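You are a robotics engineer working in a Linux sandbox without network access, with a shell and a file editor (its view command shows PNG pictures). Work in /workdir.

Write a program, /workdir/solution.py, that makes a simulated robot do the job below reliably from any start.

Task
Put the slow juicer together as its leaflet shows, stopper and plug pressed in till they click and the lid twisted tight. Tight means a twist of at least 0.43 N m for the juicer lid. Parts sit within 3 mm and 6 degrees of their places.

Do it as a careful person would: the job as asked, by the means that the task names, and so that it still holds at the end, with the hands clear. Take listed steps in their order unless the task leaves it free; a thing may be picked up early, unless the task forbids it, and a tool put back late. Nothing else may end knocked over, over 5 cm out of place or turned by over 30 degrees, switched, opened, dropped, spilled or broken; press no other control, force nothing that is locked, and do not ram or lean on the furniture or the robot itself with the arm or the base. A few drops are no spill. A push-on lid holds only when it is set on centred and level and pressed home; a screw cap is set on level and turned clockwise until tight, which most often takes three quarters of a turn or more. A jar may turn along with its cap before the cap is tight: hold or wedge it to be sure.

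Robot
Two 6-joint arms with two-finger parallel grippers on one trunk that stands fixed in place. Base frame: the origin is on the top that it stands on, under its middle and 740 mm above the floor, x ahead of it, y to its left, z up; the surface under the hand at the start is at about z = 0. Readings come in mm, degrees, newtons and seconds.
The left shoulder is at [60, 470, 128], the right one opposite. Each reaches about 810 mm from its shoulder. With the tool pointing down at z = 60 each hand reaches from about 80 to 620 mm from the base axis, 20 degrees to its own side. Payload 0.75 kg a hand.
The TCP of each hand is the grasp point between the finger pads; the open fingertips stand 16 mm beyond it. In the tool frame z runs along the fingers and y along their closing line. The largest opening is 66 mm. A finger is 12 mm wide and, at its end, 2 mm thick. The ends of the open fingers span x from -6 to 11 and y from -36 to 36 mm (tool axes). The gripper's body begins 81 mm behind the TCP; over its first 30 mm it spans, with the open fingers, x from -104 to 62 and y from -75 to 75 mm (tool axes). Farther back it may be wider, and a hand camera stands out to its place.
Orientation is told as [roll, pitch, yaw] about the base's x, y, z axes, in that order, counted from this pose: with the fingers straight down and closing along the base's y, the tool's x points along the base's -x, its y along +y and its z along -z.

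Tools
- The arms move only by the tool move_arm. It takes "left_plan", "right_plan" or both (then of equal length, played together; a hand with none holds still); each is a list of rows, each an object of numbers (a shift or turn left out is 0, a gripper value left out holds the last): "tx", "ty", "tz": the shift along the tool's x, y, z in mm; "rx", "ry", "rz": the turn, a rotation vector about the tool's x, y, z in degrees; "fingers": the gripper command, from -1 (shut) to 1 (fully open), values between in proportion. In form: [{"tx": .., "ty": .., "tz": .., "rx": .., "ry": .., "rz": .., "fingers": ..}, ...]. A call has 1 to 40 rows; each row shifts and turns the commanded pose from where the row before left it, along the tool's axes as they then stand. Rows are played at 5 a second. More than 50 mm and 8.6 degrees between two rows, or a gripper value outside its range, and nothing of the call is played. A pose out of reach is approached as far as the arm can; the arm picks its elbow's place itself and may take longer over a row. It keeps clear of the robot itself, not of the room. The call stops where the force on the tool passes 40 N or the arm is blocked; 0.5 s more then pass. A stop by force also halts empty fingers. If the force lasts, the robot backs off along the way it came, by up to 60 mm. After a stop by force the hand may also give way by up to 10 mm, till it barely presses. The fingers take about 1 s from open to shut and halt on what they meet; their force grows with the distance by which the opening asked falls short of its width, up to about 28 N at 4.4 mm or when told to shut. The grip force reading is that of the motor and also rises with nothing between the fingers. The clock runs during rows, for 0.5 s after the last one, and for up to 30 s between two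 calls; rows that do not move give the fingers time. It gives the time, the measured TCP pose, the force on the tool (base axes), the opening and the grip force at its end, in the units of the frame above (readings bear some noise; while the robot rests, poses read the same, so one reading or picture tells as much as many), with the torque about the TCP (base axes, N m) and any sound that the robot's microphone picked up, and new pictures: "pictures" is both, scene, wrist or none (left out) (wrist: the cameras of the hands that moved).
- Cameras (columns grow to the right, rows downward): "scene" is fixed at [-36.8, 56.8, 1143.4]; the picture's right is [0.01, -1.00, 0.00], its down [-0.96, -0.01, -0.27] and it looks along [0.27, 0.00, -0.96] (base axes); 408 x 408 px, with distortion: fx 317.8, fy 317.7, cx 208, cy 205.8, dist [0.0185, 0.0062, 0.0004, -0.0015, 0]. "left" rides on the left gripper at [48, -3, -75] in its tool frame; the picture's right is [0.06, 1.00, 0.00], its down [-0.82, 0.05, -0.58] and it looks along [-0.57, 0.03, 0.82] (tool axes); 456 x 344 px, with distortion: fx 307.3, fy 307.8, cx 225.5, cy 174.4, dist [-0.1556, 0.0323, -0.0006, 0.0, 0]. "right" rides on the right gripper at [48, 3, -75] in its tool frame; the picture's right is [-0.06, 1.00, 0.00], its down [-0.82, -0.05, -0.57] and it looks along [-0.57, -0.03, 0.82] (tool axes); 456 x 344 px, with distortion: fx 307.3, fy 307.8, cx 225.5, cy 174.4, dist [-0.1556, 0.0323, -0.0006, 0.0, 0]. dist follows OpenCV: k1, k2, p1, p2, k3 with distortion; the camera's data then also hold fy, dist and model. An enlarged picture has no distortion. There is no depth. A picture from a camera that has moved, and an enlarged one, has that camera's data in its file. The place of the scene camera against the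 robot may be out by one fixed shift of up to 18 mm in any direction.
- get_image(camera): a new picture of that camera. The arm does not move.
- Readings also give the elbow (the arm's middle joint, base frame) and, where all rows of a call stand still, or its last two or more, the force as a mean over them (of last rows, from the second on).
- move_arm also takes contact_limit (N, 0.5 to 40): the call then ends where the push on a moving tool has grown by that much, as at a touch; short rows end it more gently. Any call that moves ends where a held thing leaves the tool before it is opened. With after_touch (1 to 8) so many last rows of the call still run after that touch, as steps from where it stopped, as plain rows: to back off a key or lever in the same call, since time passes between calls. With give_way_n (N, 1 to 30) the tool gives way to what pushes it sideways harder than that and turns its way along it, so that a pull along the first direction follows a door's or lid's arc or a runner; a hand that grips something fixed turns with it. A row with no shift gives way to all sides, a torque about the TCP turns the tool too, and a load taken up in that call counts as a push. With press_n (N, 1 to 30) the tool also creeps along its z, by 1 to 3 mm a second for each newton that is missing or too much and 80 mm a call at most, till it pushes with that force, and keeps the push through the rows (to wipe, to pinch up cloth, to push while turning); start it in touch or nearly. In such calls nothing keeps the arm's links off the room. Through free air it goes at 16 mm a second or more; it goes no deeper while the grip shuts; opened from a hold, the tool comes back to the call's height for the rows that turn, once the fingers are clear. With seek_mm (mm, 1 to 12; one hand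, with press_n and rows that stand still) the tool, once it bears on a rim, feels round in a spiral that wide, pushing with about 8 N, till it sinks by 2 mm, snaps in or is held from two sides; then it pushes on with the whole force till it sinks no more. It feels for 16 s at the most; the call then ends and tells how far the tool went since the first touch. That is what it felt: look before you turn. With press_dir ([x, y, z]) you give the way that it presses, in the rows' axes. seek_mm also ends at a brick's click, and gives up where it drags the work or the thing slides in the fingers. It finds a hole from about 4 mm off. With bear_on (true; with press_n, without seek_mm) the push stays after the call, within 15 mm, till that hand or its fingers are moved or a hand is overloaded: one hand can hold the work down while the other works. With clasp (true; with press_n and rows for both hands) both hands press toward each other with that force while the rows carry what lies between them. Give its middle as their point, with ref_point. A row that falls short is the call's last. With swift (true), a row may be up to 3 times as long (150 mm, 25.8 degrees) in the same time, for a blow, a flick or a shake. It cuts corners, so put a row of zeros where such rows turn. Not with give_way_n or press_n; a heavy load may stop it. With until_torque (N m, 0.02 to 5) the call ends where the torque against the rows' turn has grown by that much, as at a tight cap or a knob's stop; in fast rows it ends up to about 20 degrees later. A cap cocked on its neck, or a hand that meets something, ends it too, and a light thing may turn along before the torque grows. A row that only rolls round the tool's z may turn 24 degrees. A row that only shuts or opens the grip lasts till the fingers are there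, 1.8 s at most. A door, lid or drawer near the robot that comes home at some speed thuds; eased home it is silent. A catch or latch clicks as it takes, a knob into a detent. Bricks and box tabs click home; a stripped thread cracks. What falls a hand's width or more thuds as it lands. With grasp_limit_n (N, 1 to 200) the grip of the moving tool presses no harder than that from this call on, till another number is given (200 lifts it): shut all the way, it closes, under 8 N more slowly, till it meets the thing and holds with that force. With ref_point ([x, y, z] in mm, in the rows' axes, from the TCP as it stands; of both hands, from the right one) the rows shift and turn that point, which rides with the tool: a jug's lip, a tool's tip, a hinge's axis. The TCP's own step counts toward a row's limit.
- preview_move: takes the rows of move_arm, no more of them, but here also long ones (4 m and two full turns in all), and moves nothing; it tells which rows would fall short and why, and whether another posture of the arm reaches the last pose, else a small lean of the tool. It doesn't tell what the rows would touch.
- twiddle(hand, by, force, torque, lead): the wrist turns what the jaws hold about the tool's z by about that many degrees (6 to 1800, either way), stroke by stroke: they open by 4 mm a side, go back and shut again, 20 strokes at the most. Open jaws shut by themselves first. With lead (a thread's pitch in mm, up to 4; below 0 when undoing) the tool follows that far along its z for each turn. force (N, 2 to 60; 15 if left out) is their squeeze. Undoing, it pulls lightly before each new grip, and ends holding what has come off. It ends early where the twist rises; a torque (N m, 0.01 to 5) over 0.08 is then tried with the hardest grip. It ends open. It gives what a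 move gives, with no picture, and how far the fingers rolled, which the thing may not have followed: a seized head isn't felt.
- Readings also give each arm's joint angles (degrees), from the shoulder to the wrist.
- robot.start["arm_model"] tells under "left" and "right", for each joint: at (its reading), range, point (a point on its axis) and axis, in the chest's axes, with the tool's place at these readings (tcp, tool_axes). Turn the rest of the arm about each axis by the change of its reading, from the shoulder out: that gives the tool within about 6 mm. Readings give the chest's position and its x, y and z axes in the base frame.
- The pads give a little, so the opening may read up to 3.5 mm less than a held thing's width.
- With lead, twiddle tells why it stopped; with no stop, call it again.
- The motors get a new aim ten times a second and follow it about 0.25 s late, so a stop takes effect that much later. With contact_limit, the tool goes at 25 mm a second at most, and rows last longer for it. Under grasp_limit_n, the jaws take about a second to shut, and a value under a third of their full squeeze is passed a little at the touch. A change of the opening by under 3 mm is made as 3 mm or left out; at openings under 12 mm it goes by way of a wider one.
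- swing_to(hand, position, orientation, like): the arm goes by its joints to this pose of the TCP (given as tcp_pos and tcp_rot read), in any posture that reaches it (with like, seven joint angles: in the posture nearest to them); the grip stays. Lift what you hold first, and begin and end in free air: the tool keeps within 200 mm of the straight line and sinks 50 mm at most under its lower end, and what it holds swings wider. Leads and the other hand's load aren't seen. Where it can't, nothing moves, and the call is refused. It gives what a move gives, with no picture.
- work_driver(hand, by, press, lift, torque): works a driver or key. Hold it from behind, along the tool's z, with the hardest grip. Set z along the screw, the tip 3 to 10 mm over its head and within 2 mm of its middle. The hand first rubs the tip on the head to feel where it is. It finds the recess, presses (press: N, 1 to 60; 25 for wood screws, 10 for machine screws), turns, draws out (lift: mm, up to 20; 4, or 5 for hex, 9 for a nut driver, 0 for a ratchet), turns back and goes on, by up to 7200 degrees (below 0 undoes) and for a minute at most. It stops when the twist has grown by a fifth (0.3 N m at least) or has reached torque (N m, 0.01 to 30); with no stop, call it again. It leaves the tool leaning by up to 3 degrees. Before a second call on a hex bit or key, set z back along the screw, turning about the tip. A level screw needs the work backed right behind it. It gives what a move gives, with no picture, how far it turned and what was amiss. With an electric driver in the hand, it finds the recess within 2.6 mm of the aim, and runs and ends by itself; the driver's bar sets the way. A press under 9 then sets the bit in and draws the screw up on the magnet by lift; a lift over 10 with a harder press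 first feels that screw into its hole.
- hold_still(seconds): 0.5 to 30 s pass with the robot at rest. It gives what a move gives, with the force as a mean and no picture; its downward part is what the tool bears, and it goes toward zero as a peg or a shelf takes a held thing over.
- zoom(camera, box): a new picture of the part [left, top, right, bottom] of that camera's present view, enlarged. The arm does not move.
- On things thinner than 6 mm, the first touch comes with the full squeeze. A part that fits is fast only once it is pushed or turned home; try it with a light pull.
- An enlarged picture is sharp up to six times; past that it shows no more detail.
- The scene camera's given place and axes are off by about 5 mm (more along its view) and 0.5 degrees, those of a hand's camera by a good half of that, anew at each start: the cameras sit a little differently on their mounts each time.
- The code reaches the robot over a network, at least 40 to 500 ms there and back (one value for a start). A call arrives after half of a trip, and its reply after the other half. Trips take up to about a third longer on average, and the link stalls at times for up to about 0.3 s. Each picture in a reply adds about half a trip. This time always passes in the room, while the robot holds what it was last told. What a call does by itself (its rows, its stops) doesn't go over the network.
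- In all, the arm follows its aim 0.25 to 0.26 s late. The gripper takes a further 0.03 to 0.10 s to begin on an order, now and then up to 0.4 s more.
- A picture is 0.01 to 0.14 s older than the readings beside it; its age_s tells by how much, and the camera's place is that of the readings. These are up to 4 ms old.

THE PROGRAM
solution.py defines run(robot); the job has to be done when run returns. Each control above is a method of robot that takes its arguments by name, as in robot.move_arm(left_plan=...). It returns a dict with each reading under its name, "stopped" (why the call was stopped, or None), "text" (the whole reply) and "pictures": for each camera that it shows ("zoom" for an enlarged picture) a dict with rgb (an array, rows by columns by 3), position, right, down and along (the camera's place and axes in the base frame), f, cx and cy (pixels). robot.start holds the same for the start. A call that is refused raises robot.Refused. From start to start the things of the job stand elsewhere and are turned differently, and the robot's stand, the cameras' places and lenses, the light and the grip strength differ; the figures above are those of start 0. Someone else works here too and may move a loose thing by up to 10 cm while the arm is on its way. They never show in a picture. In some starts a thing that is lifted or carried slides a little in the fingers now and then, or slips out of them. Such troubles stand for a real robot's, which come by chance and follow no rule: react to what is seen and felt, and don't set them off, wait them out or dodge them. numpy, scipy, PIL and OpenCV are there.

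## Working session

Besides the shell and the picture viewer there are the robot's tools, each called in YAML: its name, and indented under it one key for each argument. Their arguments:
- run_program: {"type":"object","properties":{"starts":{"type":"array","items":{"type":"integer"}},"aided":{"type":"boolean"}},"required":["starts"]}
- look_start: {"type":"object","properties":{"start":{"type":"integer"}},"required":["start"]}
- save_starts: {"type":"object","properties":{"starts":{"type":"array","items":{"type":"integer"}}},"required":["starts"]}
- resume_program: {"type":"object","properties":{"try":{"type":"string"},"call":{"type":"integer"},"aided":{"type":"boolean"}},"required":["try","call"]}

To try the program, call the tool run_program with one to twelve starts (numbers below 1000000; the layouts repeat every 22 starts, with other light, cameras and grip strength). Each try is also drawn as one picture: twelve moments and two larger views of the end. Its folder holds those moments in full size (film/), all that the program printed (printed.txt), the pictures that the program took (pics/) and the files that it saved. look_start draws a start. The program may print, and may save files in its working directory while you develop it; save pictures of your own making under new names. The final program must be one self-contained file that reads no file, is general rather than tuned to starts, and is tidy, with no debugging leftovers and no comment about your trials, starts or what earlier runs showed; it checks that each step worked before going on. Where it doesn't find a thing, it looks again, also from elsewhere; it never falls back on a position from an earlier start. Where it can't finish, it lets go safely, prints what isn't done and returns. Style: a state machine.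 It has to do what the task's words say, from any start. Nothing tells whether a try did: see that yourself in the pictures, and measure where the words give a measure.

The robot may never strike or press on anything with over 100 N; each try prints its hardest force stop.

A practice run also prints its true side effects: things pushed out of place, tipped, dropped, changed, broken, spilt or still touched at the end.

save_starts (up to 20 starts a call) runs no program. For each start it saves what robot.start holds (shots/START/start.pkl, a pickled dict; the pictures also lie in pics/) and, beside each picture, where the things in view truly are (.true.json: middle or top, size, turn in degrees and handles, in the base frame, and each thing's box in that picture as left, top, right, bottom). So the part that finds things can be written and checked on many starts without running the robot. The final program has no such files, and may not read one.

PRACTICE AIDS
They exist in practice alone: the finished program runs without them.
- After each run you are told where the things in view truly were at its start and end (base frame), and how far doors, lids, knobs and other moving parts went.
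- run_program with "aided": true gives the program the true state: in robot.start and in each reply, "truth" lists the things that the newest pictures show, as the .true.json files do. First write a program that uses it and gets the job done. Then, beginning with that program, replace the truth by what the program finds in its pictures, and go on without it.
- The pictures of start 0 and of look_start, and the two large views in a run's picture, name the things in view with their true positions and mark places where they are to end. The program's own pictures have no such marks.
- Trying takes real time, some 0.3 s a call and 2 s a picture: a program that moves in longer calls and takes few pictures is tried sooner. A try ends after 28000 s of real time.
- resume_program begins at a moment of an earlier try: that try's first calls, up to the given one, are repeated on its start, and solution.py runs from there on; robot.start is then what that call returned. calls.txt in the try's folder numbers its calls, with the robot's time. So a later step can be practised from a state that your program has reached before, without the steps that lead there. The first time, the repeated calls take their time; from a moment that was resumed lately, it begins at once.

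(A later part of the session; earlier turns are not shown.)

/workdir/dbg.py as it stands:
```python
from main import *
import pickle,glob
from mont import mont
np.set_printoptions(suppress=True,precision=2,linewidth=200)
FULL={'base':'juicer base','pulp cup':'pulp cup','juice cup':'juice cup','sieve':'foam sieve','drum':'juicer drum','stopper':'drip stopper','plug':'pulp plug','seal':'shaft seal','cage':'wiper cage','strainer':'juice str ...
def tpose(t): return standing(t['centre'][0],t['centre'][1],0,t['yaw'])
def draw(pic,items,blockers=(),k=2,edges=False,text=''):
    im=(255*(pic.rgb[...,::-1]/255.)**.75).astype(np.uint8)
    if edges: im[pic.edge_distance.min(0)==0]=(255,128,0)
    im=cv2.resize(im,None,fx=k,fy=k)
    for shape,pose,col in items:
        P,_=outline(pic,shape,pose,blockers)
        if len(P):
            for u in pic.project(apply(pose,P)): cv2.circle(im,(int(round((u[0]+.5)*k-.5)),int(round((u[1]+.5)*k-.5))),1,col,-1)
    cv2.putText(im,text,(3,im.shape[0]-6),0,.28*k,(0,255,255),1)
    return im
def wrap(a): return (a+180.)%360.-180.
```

```bash
cd /workdir; cat solution.py; ls; wc -l src/*.py dev.py
```

```text
import sys; sys.path.insert(0,'/workdir')
from exp9 import run
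__pycache__
brief.py
build.sh
cal1.py
cal2.py
cal3.py
dbg.py
dev.py
edge.py
edit.py
exp1.py
exp2.py
exp3.py
exp4.py
exp5.py
exp6.py
exp7.py
exp8.py
exp9.py
geo1.py
geo2.py
geo3.py
geo4.py
geo5.py
kin.py
lint.py
main.py
mont.py
pics
runs
shots
solution.py
src
start0
t_col.py
t_col2.py
t_det.py
t_det2.py
t_hold.py
t_look.py
t_mos.py
t_plan.py
t_route.py
tmp
   92 src/a_maths.py
  225 src/b_shapes.py
  218 src/c_vision.py
  247 src/d_arm.py
  128 src/e_room.py
  205 src/f_parts.py
  148 src/g_scene.py
  503 src/h_job.py
  134 dev.py
 1900 total
```

```bash
cd /workdir; cat exp9.py; python brief.py runs/028_start8 | head -120
```

```text
from dev import *
import dataclasses
def run(robot):
    import dev; dev.T0=time.time()
    spy=Spy(robot); job=spy.job=Dev(spy); job.C=np.eye(4); job.until='juice cup'; install(job,spy); job.run()
    sv=PARTS[2]; room=job.room
    for tips,sq in[(11,5),(11,10),(14,200),(14,8),(17,200),(17,8),(8,200),(8,8),(19.5,200),(19.5,8)]:
        part=dataclasses.replace(sv,tips=tips,squeeze=sq,squashes=tuple(np.arange(.6,1.01,.03)))
        src=levelled(room.poses['sieve']); src[2,3]=0
        m=job.move=plan_move(room,job.arms,part,src,src,False); m.target=m.source.copy()
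        say('#### tips',tips,'squeeze',sq)
        try:
            job.approach(); job.grasp(); job.check_hold(); m.arm.rise(20); job.check_hold()
            m.arm.come_down(m.tool(2),m.foot,20,1,near=4); job.release(); job.approach()
        except Trouble as e:
            say('TROUBLE',e); m.arm.synchronise(); m.arm.grip(30); m.holding=False; m.arm.rise(40); job.survey()
    # play of the juice cup in its ring
    room.seated.discard('juice cup'); part=PARTS[1]
    for ang in(0,90,180,270,45):
        m=job.move=plan_move(room,job.arms,part,room.poses['juice cup'],room.seat(part),True); m.target=m.source.copy()
        job.approach(); arm=m.arm; rise=arm.rise; arm.rise=lambda h:0; job.grasp(); arm.rise=rise
        m.target[:2,3]=room.seat(part)[:2,3]+6*np.array([np.cos(np.radians(ang)),np.sin(np.radians(ang))])
        arm.settle(m.tool(),m.foot); say('#### pushed',ang,tr(spy,'juice cup')); job.release(); job.approach()
##### runs/028_start8
 > survey call 0 find False missing [] > calibrate call 11 > survey call 11
== pulp cup right lean 0 cost 0.0   call 18 t 10 l l g h h d l
== juice cup right lean 10 cost 0.4   call 50 t 79 l l g h h MOVED[69](base [16, -14, 0] t0) MOVED[69](pulp cup [6, -13, 0] t0) D(-0.1 0.0 19.8 t14.3) H(0.86 -0.4 0.1 0.1 -0.7 -2.1 -2.0 e[1, 0, 9] t14) D(-0.8 0.5 4.7 t1.0) h D(0.6 -1.7 8.1 t7.1) H(0.88 -0.0 0.0 -0.0 0.0 0.1 -0.0 e[1, 0, 3] t6) D(-0.4 1.1 5.9 t2.6) h D(-1.1 1.6 5.3 t4.9) h D(2.3 0.6 6.7 t3.7) h D(-2.1 2.7 5.9 t4.0) h D(0.4 -1.6 10.7 t3.2) h D(2.5 0.1 14.7 t3.6) h D(-2.6 -1.3 9.9 t3.0) h D(2.1 -1.4 9.0 t3.9) h D(-0.4 3.2 6.0 t4.1) h TROUBLE lower the juice cup stays 6 mm above its place > recover call 208 h h [213] stopped in row 30 (right hand): the force on the tool passed its limit at 40 N (the readings are from after the stop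); the commanded pose is now the measured one TROUBLE lower the right arm stopped in row 30 (right hand): the force on the tool passed its limit at 40 N (the readings are from after the stop); the commanded pose is now the measured one > recover call 213 H(0.44 0.0 0.0 -0.0 -0.0 0.0 -0.0 e[-2, 8, 0] t12) TROUBLE carry the juice cup doesn't show in the fingers > recover call 216 > put_aside call 217 d MOVED[232](juice cup [-4, 0, -7] t0) TROUBLE put_aside the juice cup has to be taken anew > recover call 234 > survey call 234 juice cup 0.63 at [221.8 -384.4] z-0.0 tilt 0 T[222.0 -384.0] z0 tilt 0 yaw -10
== juice cup right lean 10 cost 0.4   call 243 t 350 l l g h h D(-0.9 1.9 4.6 t0.8) h D(-2.4 3.7 4.1 t1.3) h D(0.5 2.5 4.7 t1.5) h D(0.6 4.2 5.0 t1.4) h D(-2.0 2.5 4.9 t1.6) h D(2.4 2.1 5.1 t1.4) h D(-0.5 5.2 5.2 t1.5) h D(0.2 -0.2 5.4 t1.3) h D(3.5 4.7 5.7 t1.9) h D(-1.9 2.7 4.5 t1.3) h D(1.5 -0.2 4.2 t1.2) h D(1.2 4.6 5.6 t1.8) h TROUBLE lower the juice cup stays 6 mm above its place > recover call 432 h h D(-1.2 2.7 2.6 t0.9) l #### tips 11 squeeze 5
== sieve right lean 0 cost 0.0 RELAY [162.1 -212.9]  call 448 t 611 l l g [461] stopped in row 5 (right hand): the held thing left the tool; the commanded pose is now the measured one TROUBLE grasp the right arm stopped in row 5 (right hand): the held thing left the tool; the commanded pose is now the measured one TROUBLE the right arm stopped in row 5 (right hand): the held thing left the tool; the commanded pose is now the measured one > survey call 464 sieve 0.78 at [156.3 -211.8] z0.0 tilt 0 T[156.0 -212.0] z0 tilt 0 yaw -108 #### tips 11 squeeze 10
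== sieve right lean 0 cost 0.0 RELAY [156.8 -213.8]  call 472 t 644 l l g H(0.90 -1.4 0.3 5.6 -0.5 -0.7 4.6 e[1, 1, 0] t2) h d
== sieve right lean 1 cost 0.0 RELAY [156.8 -213.8]  call 501 t 695 l #### tips 14 squeeze 200
== sieve right lean 0 cost 0.0 RELAY [154.9 -214.0]  call 503 t 696 l l g h h d
== sieve right lean 0 cost 0.0 RELAY [154.9 -214.0]  call 532 t 733 l #### tips 14 squeeze 8
== sieve right lean 0 cost 0.0 RELAY [152.4 -213.3]  call 534 t 734 l l g h h d
== sieve right lean 2 cost 0.0 RELAY [152.4 -213.3]  call 562 t 770 l #### tips 17 squeeze 200
== sieve right lean 0 cost 0.0 RELAY [150.8 -214.4]  call 564 t 772 l l g h h d
== sieve right lean 1 cost 0.0 RELAY [150.8 -214.4]  call 592 t 808 l #### tips 17 squeeze 8
== sieve right lean 0 cost 0.0 RELAY [150.8 -214.2]  call 594 t 810 l l g h h d
== sieve right lean 1 cost 0.0 RELAY [150.8 -214.2]  call 622 t 847 l #### tips 8 squeeze 200
== sieve right lean 0 cost 0.0 RELAY [150.3 -216.6]  call 624 t 848 l l g MOVED[637](sieve [-3, 0, 3] t5) H(0.60 -0.5 1.2 7.3 -19.8 2.0 -2.2 e[5, 1, 7] t28) H(0.70 0.3 0.6 -6.0 -4.7 2.0 -0.6 e[3, 1, 13] t29) d MOVED[652](sieve [8, -3, -7] t0)
== sieve right lean 25 cost 0.0 RELAY [150.3 -216.6]  call 654 t 892 l #### tips 8 squeeze 8
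== sieve right lean 0 cost 0.0 RELAY [153.2 -219.8]  call 656 t 894 l l g H(0.88 -0.5 0.6 6.1 0.4 -1.3 2.8 e[-1, 2, 3] t0) h d
== sieve right lean 2 cost 0.0 RELAY [153.2 -219.8]  call 685 t 934 l #### tips 19.5 squeeze 200
== sieve right lean 0 cost 0.0 RELAY [154.0 -221.7]  call 687 t 936 l l g MOVED[698](sieve [0, -4, -1] t0) H(0.89 -1.3 -0.1 -0.6 0.4 -0.3 5.7 e[0, 1, 1] t0) h d
== sieve right lean 1 cost 0.0 RELAY [154.0 -221.7]  call 716 t 974 l #### tips 19.5 squeeze 8
== sieve right lean 0 cost 0.0 RELAY [155.4 -222.1]  call 718 t 976 l l g h h d
== sieve right lean 1 cost 0.0 RELAY [155.4 -222.1]  call 749 t 1016 l
== juice cup left lean 0 cost 0.0   call 751 t 1017 l l g #### pushed 0 T[326.0 67.0] z17 tilt 0 yaw -11
== juice cup left lean 0 cost 0.0   call 776 t 1060 l
== juice cup left lean 0 cost 0.0   call 778 t 1062 l l G(-0.6 0.9 -2.3) #### pushed 90 T[322.0 69.0] z17 tilt 0 yaw -16
== juice cup left lean 0 cost 0.0   call 802 t 1091 l
== juice cup left lean 0 cost 0.0   call 804 t 1092 l l g #### pushed 180 T[314.0 62.0] z17 tilt 0 yaw -16
== juice cup left lean 0 cost 0.0   call 827 t 1120 L(0.72 e[1, 3, 0] t3.2/0)
== juice cup left lean 0 cost 0.0   call 829 t 1122 l l g #### pushed 270 T[321.0 58.0] z17 tilt 0 yaw -14
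== juice cup left lean 0 cost 0.0   call 856 t 1153 l
== juice cup left lean 0 cost 0.0   call 858 t 1155 l l g #### pushed 45 T[326.0 67.0] z16 tilt 1 yaw -14
== juice cup left lean 1 cost 0.0   call 880 t 1182 L(0.77 e[0, -2, -1] t3.3/0) 
```

```bash
cd /workdir; grep -n "" runs/028_start8/log.txt | sed -n 1,75p | cut -c1-260; sed -n 50,80p runs/028_start8/calls.txt | cut -c1-200
```

```text
1: > survey call 0 t 0 real 0
2:  find False missing []
3: > calibrate call 11 t 10 real 30
4: > survey call 11 t 10 real 30
5:  find True missing []
6:== pulp cup right lean 0 cost 0.0   call 18 t 10 real 48
7:  look pulp cup  sup 0.89 seen 0.47 col 0.51 [-2.1 2.1 -0.8] at [262.6 -512.5] z-0.8 tilt 0.2 T[264.0 -513.0] z0 tilt 0 yaw 75
8:  look pulp cup  sup 0.88 seen 0.46 col 0.52 [0.4 0.4 -0.0] at [262.9 -512.2] z-0.8 tilt 0.3 T[264.0 -513.0] z0 tilt 0 yaw 75
9:   [30] come_down [-0.1 0.3 -0.7] P -11/5.8 -15/1.1 -16/-0.4 -17/14.9 -16/10.7 -19/5.6 -18/-0.7
10:    [31] MOVED pulp cup [264.0 -513.0 35.0] [262.0 -514.0 35.0] 0
11:  hold sup 0.87 seen 0.29 k 1.00 n 1 [0.2 -1.1 0.2 1.2 0.4 -2.0] open 3.8 tilt 1.6 at [259.0 -513.4] z26.9 T[261.0 -514.0] z26 tilt 2 yaw 78
12:  hold sup 0.91 seen 0.29 k 1.00 n 1 [0.0 0.0 -0.0 0.4 -0.2 0.3] open 3.8 tilt 0.7 at [316.9 -204.9] z33.2 T[317.0 -206.0] z33 tilt 1 yaw 135
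13:   [45] come_down  -0.3 foot [1.1 1.0 -0.3] tilt 0.3 [2.7 2.5 10.3] 3.8 P -6/3.1 -5/-0.4 -4/5.3 -5/2.1 -6/-0.3
14:  look pulp cup  sup 0.85 seen 0.49 col 0.57 [1.0 0.7 -0.6] at [321.2 -201.3] z11.4 tilt 0.3 T[322.0 -202.0] z12 tilt 0 yaw 136
15:== juice cup right lean 10 cost 0.4   call 50 t 79 real 93
16:  look juice cup  sup 0.90 seen 0.57 col 0.39 [-1.1 0.8 -0.7] at [226.7 -384.6] z-0.7 tilt 0.2 T[228.0 -385.0] z0 tilt 0 yaw 12
17:  look juice cup  sup 0.92 seen 0.52 col 0.37 [0.2 0.5 0.3] at [226.8 -384.2] z-0.4 tilt 0.2 T[228.0 -385.0] z0 tilt 0 yaw 12
18:   [62] come_down [0.0 0.3 0.3] P -13/3.5 -13/1.0 -18/-1.6 -22/13.9 -9/8.9 -19/3.2 -18/0.3
19:    [63] MOVED juice cup [228.0 -385.0 35.0] [225.0 -387.0 35.0] 0
20:  hold sup 0.92 seen 0.33 k 1.00 n 1 [0.4 0.2 -0.4 -1.4 -0.4 3.8] open 3.5 tilt 2.1 at [223.2 -385.8] z25.8 T[224.0 -387.0] z24 tilt 2 yaw 7
21:  hold sup 0.88 seen 0.32 k 1.00 n 1 [0.1 0.1 0.1 0.1 -0.2 1.0] open 2.4 tilt 0.9 at [318.6 61.3] z126.9 T[318.0 63.0] z127 tilt 1 yaw 65
22:    [68] MOVED base [320.0 -70.0 69.0] [321.0 -72.0 69.0] 0
23:    [68] MOVED pulp cup [321.0 -202.0 47.0] [322.0 -204.0 47.0] 0
24:    [69] MOVED base [321.0 -72.0 69.0] [337.0 -86.0 69.0] 0
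25:    [69] MOVED pulp cup [322.0 -204.0 47.0] [328.0 -217.0 47.0] 0
26:   [75] come_down  19.8 foot [-0.1 0.0 19.8] tilt 14.3 [0.0 1.4 3.6] 2.2 P 37/19.8
27:  hold sup 0.86 seen 0.32 k 1.00 n 1 [-0.4 0.1 0.1 -0.7 -2.1 -2.0] open 2.2 tilt 14.2 at [310.9 57.4] z112.6 T[310.0 57.0] z104 tilt 14 yaw 63
28:   [87] come_down  4.7 foot [-0.8 0.5 4.7] tilt 1.0 [7.3 17.5 9.1] 2.2 P 13/-1.6 12/13.9 12/8.8 12/4.7 17/4.7
29:  hold sup 0.92 seen 0.31 k 1.00 n 1 [0.0 -0.0 -0.0 0.1 0.4 -0.0] open 2.2 tilt 0.1 at [318.0 58.9] z104.1 T[317.0 59.0] z104 tilt 0 yaw 62
30:   [101] come_down  8.1 foot [0.6 -1.7 8.1] tilt 7.1 [8.1 15.2 5.6] 2.2 P 11/1.4 14/10.0 18/7.9 22/8.1
31:  hold sup 0.88 seen 0.31 k 1.00 n 1 [-0.0 0.0 -0.0 0.0 0.1 -0.0] open 2.2 tilt 5.9 at [316.1 55.8] z102.4 T[315.0 56.0] z99 tilt 6 yaw 61
32:   [110] come_down  5.9 foot [-0.4 1.1 5.9] tilt 2.6 [6.3 16.2 10.4] 2.2 P 21/-2.4 21/5.8 25/5.9
33:  hold sup 0.91 seen 0.31 k 1.00 n 1 [0.0 -0.0 0.1 -0.0 0.4 -0.0] open 2.2 tilt 1.9 at [316.9 58.6] z108.2 T[316.0 59.0] z107 tilt 2 yaw 61
34:   [122] come_down  5.3 foot [-1.1 1.6 5.3] tilt 4.9 [4.5 15.1 11.2] 2.2 P 29/6.2 30/5.3
35:  hold sup 0.94 seen 0.32 k 1.00 n 1 [0.0 0.0 -0.3 -0.1 3.0 -0.0] open 2.2 tilt 2.4 at [316.2 57.5] z100.1 T[315.0 57.0] z98 tilt 2 yaw 61
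36:   [133] come_down  6.7 foot [2.3 0.6 6.7] tilt 3.7 [5.6 14.2 5.7] 2.2 P 22/6.7
37:  hold sup 0.89 seen 0.32 k 1.00 n 1 [0.0 -0.0 0.1 -0.2 0.0 0.0] open 2.2 tilt 2.2 at [319.0 57.9] z99.3 T[318.0 58.0] z98 tilt 2 yaw 60
38:   [147] come_down  5.9 foot [-2.1 2.7 5.9] tilt 4.0 [4.6 15.3 8.9] 2.2 P 26/-0.7 25/8.5 27/5.9 30/5.9
39:  hold sup 0.86 seen 0.33 k 1.00 n 1 [-0.0 0.0 -0.2 0.2 1.0 0.0] open 2.2 tilt 1.9 at [315.6 58.8] z95.5 T[315.0 59.0] z94 tilt 2 yaw 61
40:   [158] come_down  10.7 foot [0.4 -1.6 10.7] tilt 3.2 [5.1 10.9 2.5] 2.2 P 20/10.7
41:  hold sup 0.88 seen 0.33 k 1.00 n 1 [-0.0 -0.0 0.1 -0.2 -0.0 -0.0] open 2.2 tilt 1.8 at [317.5 56.0] z106.5 T[317.0 56.0] z106 tilt 1 yaw 61
42:   [169] come_down  14.7 foot [2.5 0.1 14.7] tilt 3.6 [3.2 8.3 3.3] 2.2 P 27/14.7
43:  hold sup 0.87 seen 0.34 k 1.00 n 1 [-0.0 0.0 0.0 -0.1 -0.0 -0.0] open 2.2 tilt 2.0 at [320.7 55.5] z106.6 T[320.0 55.0] z106 tilt 2 yaw 61
44:   [183] come_down  9.9 foot [-2.6 -1.3 9.9] tilt 3.0 [-1.4 -3.1 -1.1] 2.2 P 22/-0.4 22/16.8 23/9.8 23/9.9
45:  hold sup 0.86 seen 0.34 k 1.00 n 1 [0.0 -0.1 0.1 0.0 0.0 -0.0] open 2.2 tilt 1.8 at [315.2 56.7] z106.6 T[314.0 56.0] z106 tilt 2 yaw 61
46:   [194] come_down  9.0 foot [2.1 -1.4 9.0] tilt 3.9 [4.7 12.6 2.2] 2.2 P 24/9.0
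47:  hold sup 0.91 seen 0.33 k 1.00 n 1 [-0.0 0.1 -0.2 0.0 -0.1 0.0] open 2.2 tilt 2.5 at [319.3 56.3] z99.0 T[319.0 56.0] z98 tilt 2 yaw 61
48:   [206] come_down  6.0 foot [-0.4 3.2 6.0] tilt 4.1 [5.6 13.9 9.7] 2.2 P 27/4.7 28/0.6 27/12.8 28/10.7 29/7.0 31/6.0
49:  hold sup 0.88 seen 0.33 k 1.00 n 1 [0.1 0.0 -0.3 0.3 1.0 -0.0] open 2.2 tilt 1.8 at [315.9 59.7] z94.2 T[315.0 59.0] z93 tilt 1 yaw 61
50: TROUBLE lower the juice cup stays 6 mm above its place
51: > recover call 208 t 302 real 321
52:  hold sup 0.87 seen 0.33 k 1.00 n 1 [-0.0 0.0 0.1 -0.1 0.1 0.1] open 2.2 tilt 2.2 at [314.4 56.7] z171.3 T[314.0 58.0] z173 tilt 2 yaw 61
53:  hold sup 0.87 seen 0.32 k 1.00 n 1 [0.0 -0.1 0.3 -0.1 0.1 -0.0] open 2.2 tilt 1.8 at [314.4 56.7] z170.2 T[313.0 57.0] z169 tilt 2 yaw 61
54:    [213] None stopped in row 30 (right hand): the force on the tool passed its limit at 40 N (the readings are from after the stop); the commanded pose is now the measured one
55: TROUBLE lower the right arm stopped in row 30 (right hand): the force on the tool passed its limit at 40 N (the readings are from after the stop); the commanded pose is now the measured one
56: > recover call 213 t 311 real 332
57:  hold sup 0.44 seen 0.20 k 1.00 n 3 [0.0 0.0 -0.0 -0.0 0.0 -0.0] open 3.0 tilt 5.8 at [277.3 7.7] z99.1 T[279.0 0.0] z99 tilt 12 yaw 52
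58: TROUBLE carry the juice cup doesn't show in the fingers
59: > recover call 216 t 313 real 335
60: > put_aside call 217 t 315 real 337
61:   [230] come_down  -0.5 foot [1.0 1.2 -0.5] tilt 0.3 [-6.3 -2.5 4.6] 3.0 P -18/2.8 -14/0.0 -29/23.0 -20/19.8 -13/16.3 -11/12.9 -16/9.9 -6/5.8 -9/2.9 -9/0.8 -2/-0.5
62:    [232] MOVED juice cup [226.0 -384.0 42.0] [222.0 -384.0 35.0] 0
63: TROUBLE put_aside the juice cup has to be taken anew
64: > recover call 234 t 341 real 361
65: > survey call 234 t 341 real 361
66:  find True missing [] 
67:    juice cup 0.63 at [221.8 -384.4] z-0.0 tilt 0 T[222.0 -384.0] z0 tilt 0 yaw -10
68:== juice cup right lean 10 cost 0.4   call 243 t 350 real 376
69:  look juice cup  sup 0.94 seen 0.58 col 0.38 [-1.2 1.3 -0.6] at [220.7 -383.1] z-0.6 tilt 0.1 T[222.0 -384.0] z0 tilt 0 yaw -10
70:  look juice cup  sup 0.89 seen 0.52 col 0.38 [0.4 0.2 0.1] at [221.0 -383.0] z-0.5 tilt 0.2 T[222.0 -384.0] z0 tilt 0 yaw -10
71:   [256] come_down [0.8 0.5 -0.1] P -15/1.6 -15/0.1 -8/15.4 -7/11.7 -16/4.3 -7/1.1 -9/-0.1
72:  hold sup 0.95 seen 0.33 k 1.00 n 1 [-0.1 1.2 -0.2 -1.1 -0.1 0.4] open 3.8 tilt 1.3 at [217.8 -383.4] z27.5 T[219.0 -384.0] z27 tilt 1 yaw -11
73:  hold sup 0.79 seen 0.34 k 1.00 n 1 [0.0 -0.0 0.2 -0.6 0.2 0.3] open 3.8 tilt 1.3 at [317.8 57.6] z31.8 T[317.0 57.0] z31 tilt 1 yaw 49
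74:   [271] come_down  4.6 foot [-0.9 1.9 4.6] tilt 0.8 [-0.7 3.2 15.7] 3.8 P -14/8.5 -12/7.1 -9/2.5 -7/0.8 -6/0.1 -3/4.9 -0/4.6 5/4.6 8/4.6
75:  hold sup 0.85 seen 0.34 k 1.00 n 1 [-0.0 0.1 -0.4 0.5 0.9 -0.2] open 3.8 tilt 0.8 at [318.0 60.8] z25.8 T[317.0 60.0] z25 tilt 1 yaw 50
50 79.2 s get_image
51 82.9 s move_arm
52 83.0 s get_image
53 84.5 s move_arm
54 85.7 s move_arm
55 87.0 s move_arm
56 88.2 s move_arm
57 89.2 s move_arm
58 89.3 s get_image
59 90.8 s move_arm
60 92.0 s move_arm
61 93.2 s move_arm
62 94.5 s move_arm
63 95.9 s move_arm
64 98.2 s move_arm
65 98.3 s get_image
66 105.8 s move_arm
67 105.9 s get_image
68 112.0 s move_arm
69 113.2 s move_arm
70 114.2 s move_arm
71 115.3 s move_arm
72 116.3 s move_arm
73 117.3 s move_arm
74 118.4 s move_arm
75 119.6 s move_arm
76 121.4 s move_arm
77 121.5 s get_image
78 126.0 s move_arm
79 127.2 s move_arm
80 128.4 s move_arm
```

```bash
cd /workdir; cat src/a_maths.py src/d_arm.py
```

```text
"""Assembles the slow juicer in the order of its leaflet.

The scene camera finds the parts, the hand cameras calibrate both arms on the
juicer's base, and a state machine then picks, seats and checks one part after
the other. Lengths are in mm and angles in degrees; a pose is a 4x4 matrix.
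"""
import itertools
import math
from dataclasses import dataclass

import cv2
import numpy as np
from scipy.optimize import least_squares
from scipy.spatial.transform import Rotation

# ---------------------------------------------------------------- poses

UP = np.array([0.0, 0.0, 1.0])
TOOL_DOWN = np.diag([-1.0, 1.0, -1.0, 1.0])


def shift(x=0.0, y=0.0, z=0.0):
    pose = np.eye(4)
    pose[:3, 3] = x, y, z
    return pose


def spin(axis, angle):
    """A turn about the x, y or z axis (0, 1 or 2)."""
    c, s = math.cos(math.radians(angle)), math.sin(math.radians(angle))
    i, j = (axis + 1) % 3, (axis + 2) % 3
    pose = np.eye(4)
    pose[i, i], pose[i, j], pose[j, i], pose[j, j] = c, -s, s, c
    return pose


def screw(step):
    """The pose of a shift (first three values) and a rotation vector (last three)."""
    pose = shift(*step[:3])
    pose[:3, :3] = cv2.Rodrigues(np.radians(np.asarray(step[3:], float)))[0]
    return pose


def unscrew(pose):
    return np.r_[pose[:3, 3], Rotation.from_matrix(pose[:3, :3]).as_rotvec(degrees=True)]


def inverse(pose):
    back = np.eye(4)
    back[:3, :3] = pose[:3, :3].T
    back[:3, 3] = -back[:3, :3] @ pose[:3, 3]
    return back


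def apply(pose, points):
    return np.asarray(points, float) @ pose[:3, :3].T + pose[:3, 3]


def norm(vectors):
    return np.linalg.norm(vectors, axis=-1)


def unit(vectors):
    return vectors / (norm(vectors)[..., None] + 1e-12)


def bearing(vector):
    return math.degrees(math.atan2(vector[1], vector[0]))


def tilt(pose):
    return math.degrees(math.acos(min(1.0, max(-1.0, pose[2, 2]))))


def standing(x, y, z=0.0, yaw=0.0):
    return shift(x, y, z) @ spin(2, yaw)


def levelled(pose):
    """The pose after the least turn that makes its z axis upright."""
    axis = np.cross(pose[:3, 2], UP)
    level = screw(np.r_[0, 0, 0, unit(axis) * tilt(pose)]) @ pose
    level[:3, 3] = pose[:3, 3]
    return level


def between(first, last, share):
    pose = first @ screw(np.r_[0, 0, 0, unscrew(inverse(first) @ last)[3:] * share])
    pose[:3, 3] = first[:3, 3] + share * (last[:3, 3] - first[:3, 3])
    return pose


# ---------------------------------------------------------------- arms

class Trouble(Exception):
    """A step did not work; the state machine decides what follows."""


JOINT_AXES = (2, 1, 1, 2, 1, 2)
LINKS = (shift(), shift(), shift(60, 0, 300), shift(0, 0, 300), shift(), shift())
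HAND = 199.7
LOWEST = np.array([-170, -98, 14, -100, 14, -168.0])
HIGHEST = np.array([170, 65, 168, 100, 122, 168.0])
STIFFNESS = np.radians([43, 265, 227, 10.4, 37, 10.4]) * 1000    # N mm per degree
FINGERTIPS = np.array([2.5, 0.0, 16.0])
ROW_KEYS = ("tx", "ty", "tz", "rx", "ry", "rz")


def chain(joints):
    """The frames of the six joints and of the tool, from the shoulder."""
    frames = [np.eye(4)]
    for link, axis, angle in zip(LINKS, JOINT_AXES, joints):
        frames.append(frames[-1] @ link @ spin(axis, angle))
    return frames[1:] + [frames[-1] @ shift(0, 0, HAND)]


def solve(pose):
    """The elbow-up joint angles for a tool pose from the shoulder; a pose too far away stretches the arm."""
    x, y, z = pose[:3, 3] - HAND * pose[:3, 2]
    reach, upper = math.hypot(x, y), math.hypot(60, 300)
    span = max(math.hypot(reach, z), 10.0)
    fold = math.acos(min(1.0, (upper ** 2 + span ** 2 - 300 ** 2) / (2 * upper * span)))
    rise = math.atan2(reach, z) - fold
    forearm = math.degrees(math.atan2(reach - upper * math.sin(rise), z - upper * math.cos(rise)))
    waist, shoulder = bearing((x, y)), math.degrees(rise - math.atan2(60, 300))
    wrist = (spin(2, waist) @ spin(1, forearm)).T @ pose
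    return np.array([waist, shoulder, forearm - shoulder, bearing(wrist[:2, 2]), tilt(wrist),
                     bearing((-wrist[2, 0], wrist[2, 1]))])


class Arm:
    """One arm: its calibrated kinematics, and moves that allow for the sag and friction of its joints."""

    def __init__(self, robot, side):
        self.robot, self.side = robot, side
        self.outward = 1 if side == "left" else -1
        self.shoulder = shift(60, 470 * self.outward, 128)
        self.sounds = ""
        self.calibrate(np.zeros(18))
        self.note(robot.start)
        self.mount = inverse(self.reading) @ camera_pose(robot.start["pictures"][side])
        self.lose_track()

    def calibrate(self, errors):
        """Takes the errors of the six joints, of the arm's stand and of the camera's mount."""
        self.errors = np.array(errors)
        self.stand = self.shoulder @ screw(errors[6:12])
        self.mount_error = screw(errors[12:])

    def note(self, reply):
        turn = Rotation.from_euler("xyz", reply[f"{self.side}_tcp_rot"], degrees=True).as_rotvec(degrees=True)
        self.reading = screw(np.r_[reply[f"{self.side}_tcp_pos"], turn]) @ TOOL_DOWN
        self.joints = solve(inverse(self.shoulder) @ self.reading)
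        self.opening = reply[f"{self.side}_opening"]
        self.sounds += str(reply.get("heard") or "")
        self.reply = reply

    @property
    def empty(self):
        return self.opening < 0.8

    def frames(self, joints):
        return [self.stand @ frame for frame in chain(joints + self.errors[:6])]

    def tool(self, joints=None):
        return self.stand @ chain((self.joints if joints is None else joints) + self.errors[:6])[-1]

    def camera(self, joints=None):
        return self.tool(joints) @ self.mount @ self.mount_error

    def reach(self, pose, spare=0.0):
        """The joint readings at which the tool truly has this pose, or None."""
        joints = solve(inverse(self.stand) @ pose) - self.errors[:6]
        return joints if ((joints > LOWEST + spare) & (joints < HIGHEST - spare)).all() else None

    def look(self):
        shot = self.robot.get_image(camera=self.side)["pictures"][self.side]
        return Picture(shot, self.camera(), [(Fingers(self.opening), self.tool())])

    @staticmethod
    def trailing(joints):
        """How far each joint rests from its command through weight, and through friction against its motion."""
        reach = norm(chain(joints)[3][:2, 3])
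        return (np.array([0, 0.65 - 0.0036 * reach, -0.1, 0, 0, 0]),
                np.array([0.13, 0.45 + 0.0014 * reach, 0.45, 0.1, 0.2, 0.1]))

    def order(self, joints):
        """The pose to command so that the joints come to rest at these readings."""
        sag, friction = self.trailing(joints)
        return self.shoulder @ chain(joints + sag + friction * self.slack + self.trim)[-1]

    def pushing(self, point):
        """The force with which the shoulder, beyond its friction, pushes down at a point that rides with the tool."""
        lead = self.aim + self.trim - self.joints + self.trailing(self.aim)[1] * (self.slack - 1)
        return lead[1] * STIFFNESS[1] / norm((apply(self.tool(), point) - self.stand[:3, 3])[:2])

    def lose_track(self):
        self.aim, self.slack, self.trim = self.joints, np.zeros(6), np.zeros(6)
        self.command, self.exact = self.reading, False

    def synchronise(self):
        """Makes the commanded pose known again, if a call has changed it by itself."""
        if self.exact:
            return
        self.lose_track()
        pose = self.order(self.aim)
        turn = Rotation.from_matrix((pose @ TOOL_DOWN)[:3, :3]).as_euler("xyz", degrees=True)
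        self.note(self.robot.swing_to(hand=self.side, position=pose[:3, 3].tolist(), orientation=turn.tolist(),
                                      like=list(self.reply[f"{self.side}_joint angles"])))
        self.command, self.exact = pose, True

    def play(self, rows, **options):
        for first in range(0, len(rows), 40):
            self.note(self.robot.move_arm(**{f"{self.side}_plan": rows[first:first + 40]}, **options))
            if self.reply["stopped"]:
                self.lose_track()
                raise Trouble(f"the {self.side} arm {self.reply['stopped']}")

    def rows(self, path, stride=48.0):
        """One row or more for each of these joint readings."""
        rows = []
        for joints in path:
            self.slack = np.clip(self.slack + (joints - self.aim) / (0.06, 0.5, 0.2, 0.2, 0.2, 0.2), -1, 1)
            self.aim, first, last = joints, self.command, self.order(joints)
            step = unscrew(inverse(first) @ last)
            count = 1 + int(max(norm(step[:3]) / stride, norm(step[3:]) / 8.3))
            for k in range(count):
                pose = between(first, last, (k + 1) / count)
                rows.append(dict(zip(ROW_KEYS, unscrew(inverse(self.command) @ pose).tolist())))
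                self.command = pose
        return rows

    def follow(self, path, opening=None):
        rows = self.rows(path) + [{}]
        if opening is not None:
            rows[0]["fingers"] = opening / 33 - 1
        self.play(rows)

    def slide(self, pose, step=12.0, opening=None):
        """Moves straight to a pose, in rows of so many mm."""
        if self.reach(pose, -4) is None:
            raise Trouble(f"the {self.side} arm does not reach there")
        first = self.tool(self.aim)
        way = unscrew(inverse(first) @ pose)
        count = 1 + int(max(norm(way[:3]), 4 * norm(way[3:])) / step)
        self.follow([solve(inverse(self.stand) @ between(first, pose, (k + 1) / count)) - self.errors[:6]
                     for k in range(count)], opening)

    def correct(self, pose):
        """Slides to a pose from where the tool really is, so that the joints' trailing so far is made up for."""
        self.trim += self.aim - self.joints
        self.aim = self.joints
        self.slide(pose, 4)

    def miss(self, pose, point):
        """The way from a point that rides with the tool to its place at this pose."""
        return apply(pose, point) - apply(self.tool(), point)

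    def nudge(self, point, miss):
        """Adds a small level correction by the waist and wrist, whose friction is least."""
        share = np.array([1, 0, 0, 0.5, 1, 0])
        rates = np.array([self.miss(self.tool(self.joints + step), point) for step in np.diag(share)])[:, :2]
        step = 0.8 * share * (rates @ np.linalg.solve(rates.T @ rates + 0.3 * np.eye(2), miss[:2]))
        self.slack = np.clip(self.slack + step / (0.08, 1, 1, 0.3, 0.3, 1), -1, 1)
        self.trim += step

    def settle(self, pose, point, tolerance=0.5):
        """Brings a point that rides with the tool straight over or under its place at this pose."""
        for _ in range(7):
            if norm(self.miss(pose, point)[:2]) < tolerance:
                break
            self.nudge(point, self.miss(pose, point))
            self.follow([self.aim])

    def sink(self, pose, point, stride=3.5, near=0.0):
        """Lowers the tool to a pose in short steps and returns the height left.

        It ends early where the tool bears on something, or merely stalls if it is that near.
        """
        steered, stalled = np.zeros(2), 0.0
        for _ in range(40):
            miss = self.miss(pose, point)
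            if miss[2] > -0.7:
                break
            wanted = steered + miss[:2]
            wanted *= 5 / max(5.0, norm(wanted))
            self.nudge(point, wanted - steered)
            steered, step = wanted, min(stride, max(1.5, 0.3 - miss[2]))
            self.slide(shift(0, 0, (apply(self.tool(self.aim), point) - apply(pose, point))[2] - step) @ pose, 2.5)
            stalled = stalled + step if self.miss(pose, point)[2] - miss[2] < 0.4 * step else 0.0
            if self.pushing(point) > 6 and stalled or stalled > 4 and -miss[2] < near:
                break
        return -self.miss(pose, point)[2]

    def line_up(self, pose, point, clear, tolerance):
        """Comes from at least 11 mm higher to a clear height straight above a pose."""
        self.correct(shift(0, 0, clear + 7) @ pose)
        self.sink(shift(0, 0, clear) @ pose, point)
        self.settle(pose, point, tolerance)

    def come_down(self, pose, point, clear, tolerance, near=0.0):
        self.line_up(pose, point, clear, tolerance)
        return self.sink(pose, point, near=near)

    def rise(self, height):
        self.aim, self.trim = self.joints, np.zeros(6)
        self.slide(shift(0, 0, height) @ self.tool(), 5)

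    def bear_down(self, pose, point, force):
        """Holds the tool over a pose at its present height, and pushes straight down at a point that rides with it."""
        pose = shift(0, 0, -self.miss(pose, point)[2]) @ pose
        aim = self.reach(pose, -4)
        if aim is None:
            raise Trouble(f"the {self.side} arm does not reach there")
        self.trim = np.array([frame[:3, axis] @ np.cross(apply(pose, point) - frame[:3, 3], -force * UP)
                              for frame, axis in zip(self.frames(aim), JOINT_AXES)]) / STIFFNESS
        self.aim, self.slack = aim, np.clip(self.trim / 0.2, -1, 1)
        self.play(self.rows([aim], 5) + [{}, {}])

    def relax(self):
        self.synchronise()
        self.bear_down(self.tool(), FINGERTIPS, 0)

    def press(self, force):
        """Lets the arm's own control push straight down with this force for a while."""
        down = self.tool()[:3, :3].T @ -UP
        self.note(self.robot.move_arm(**{f"{self.side}_plan": [{}] * 12}, press_n=force, press_dir=down.tolist()))
        self.lose_track()

    def roll(self, angle):
        """Turns the last joint; returns the torque against a clockwise turn, seen from above."""
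        count = 1 + int(abs(angle) / 8)
        self.follow([self.aim + (0, 0, 0, 0, 0, angle * (k + 1) / count) for k in range(count)])
        return self.reply[f"{self.side}_wrist_torque"][2]

    def grip(self, opening, force=200):
        """Sets the fingers to an opening, or shuts them with a limited force."""
        self.play([{"fingers": opening / 33 - 1}, {}], grasp_limit_n=force)
```

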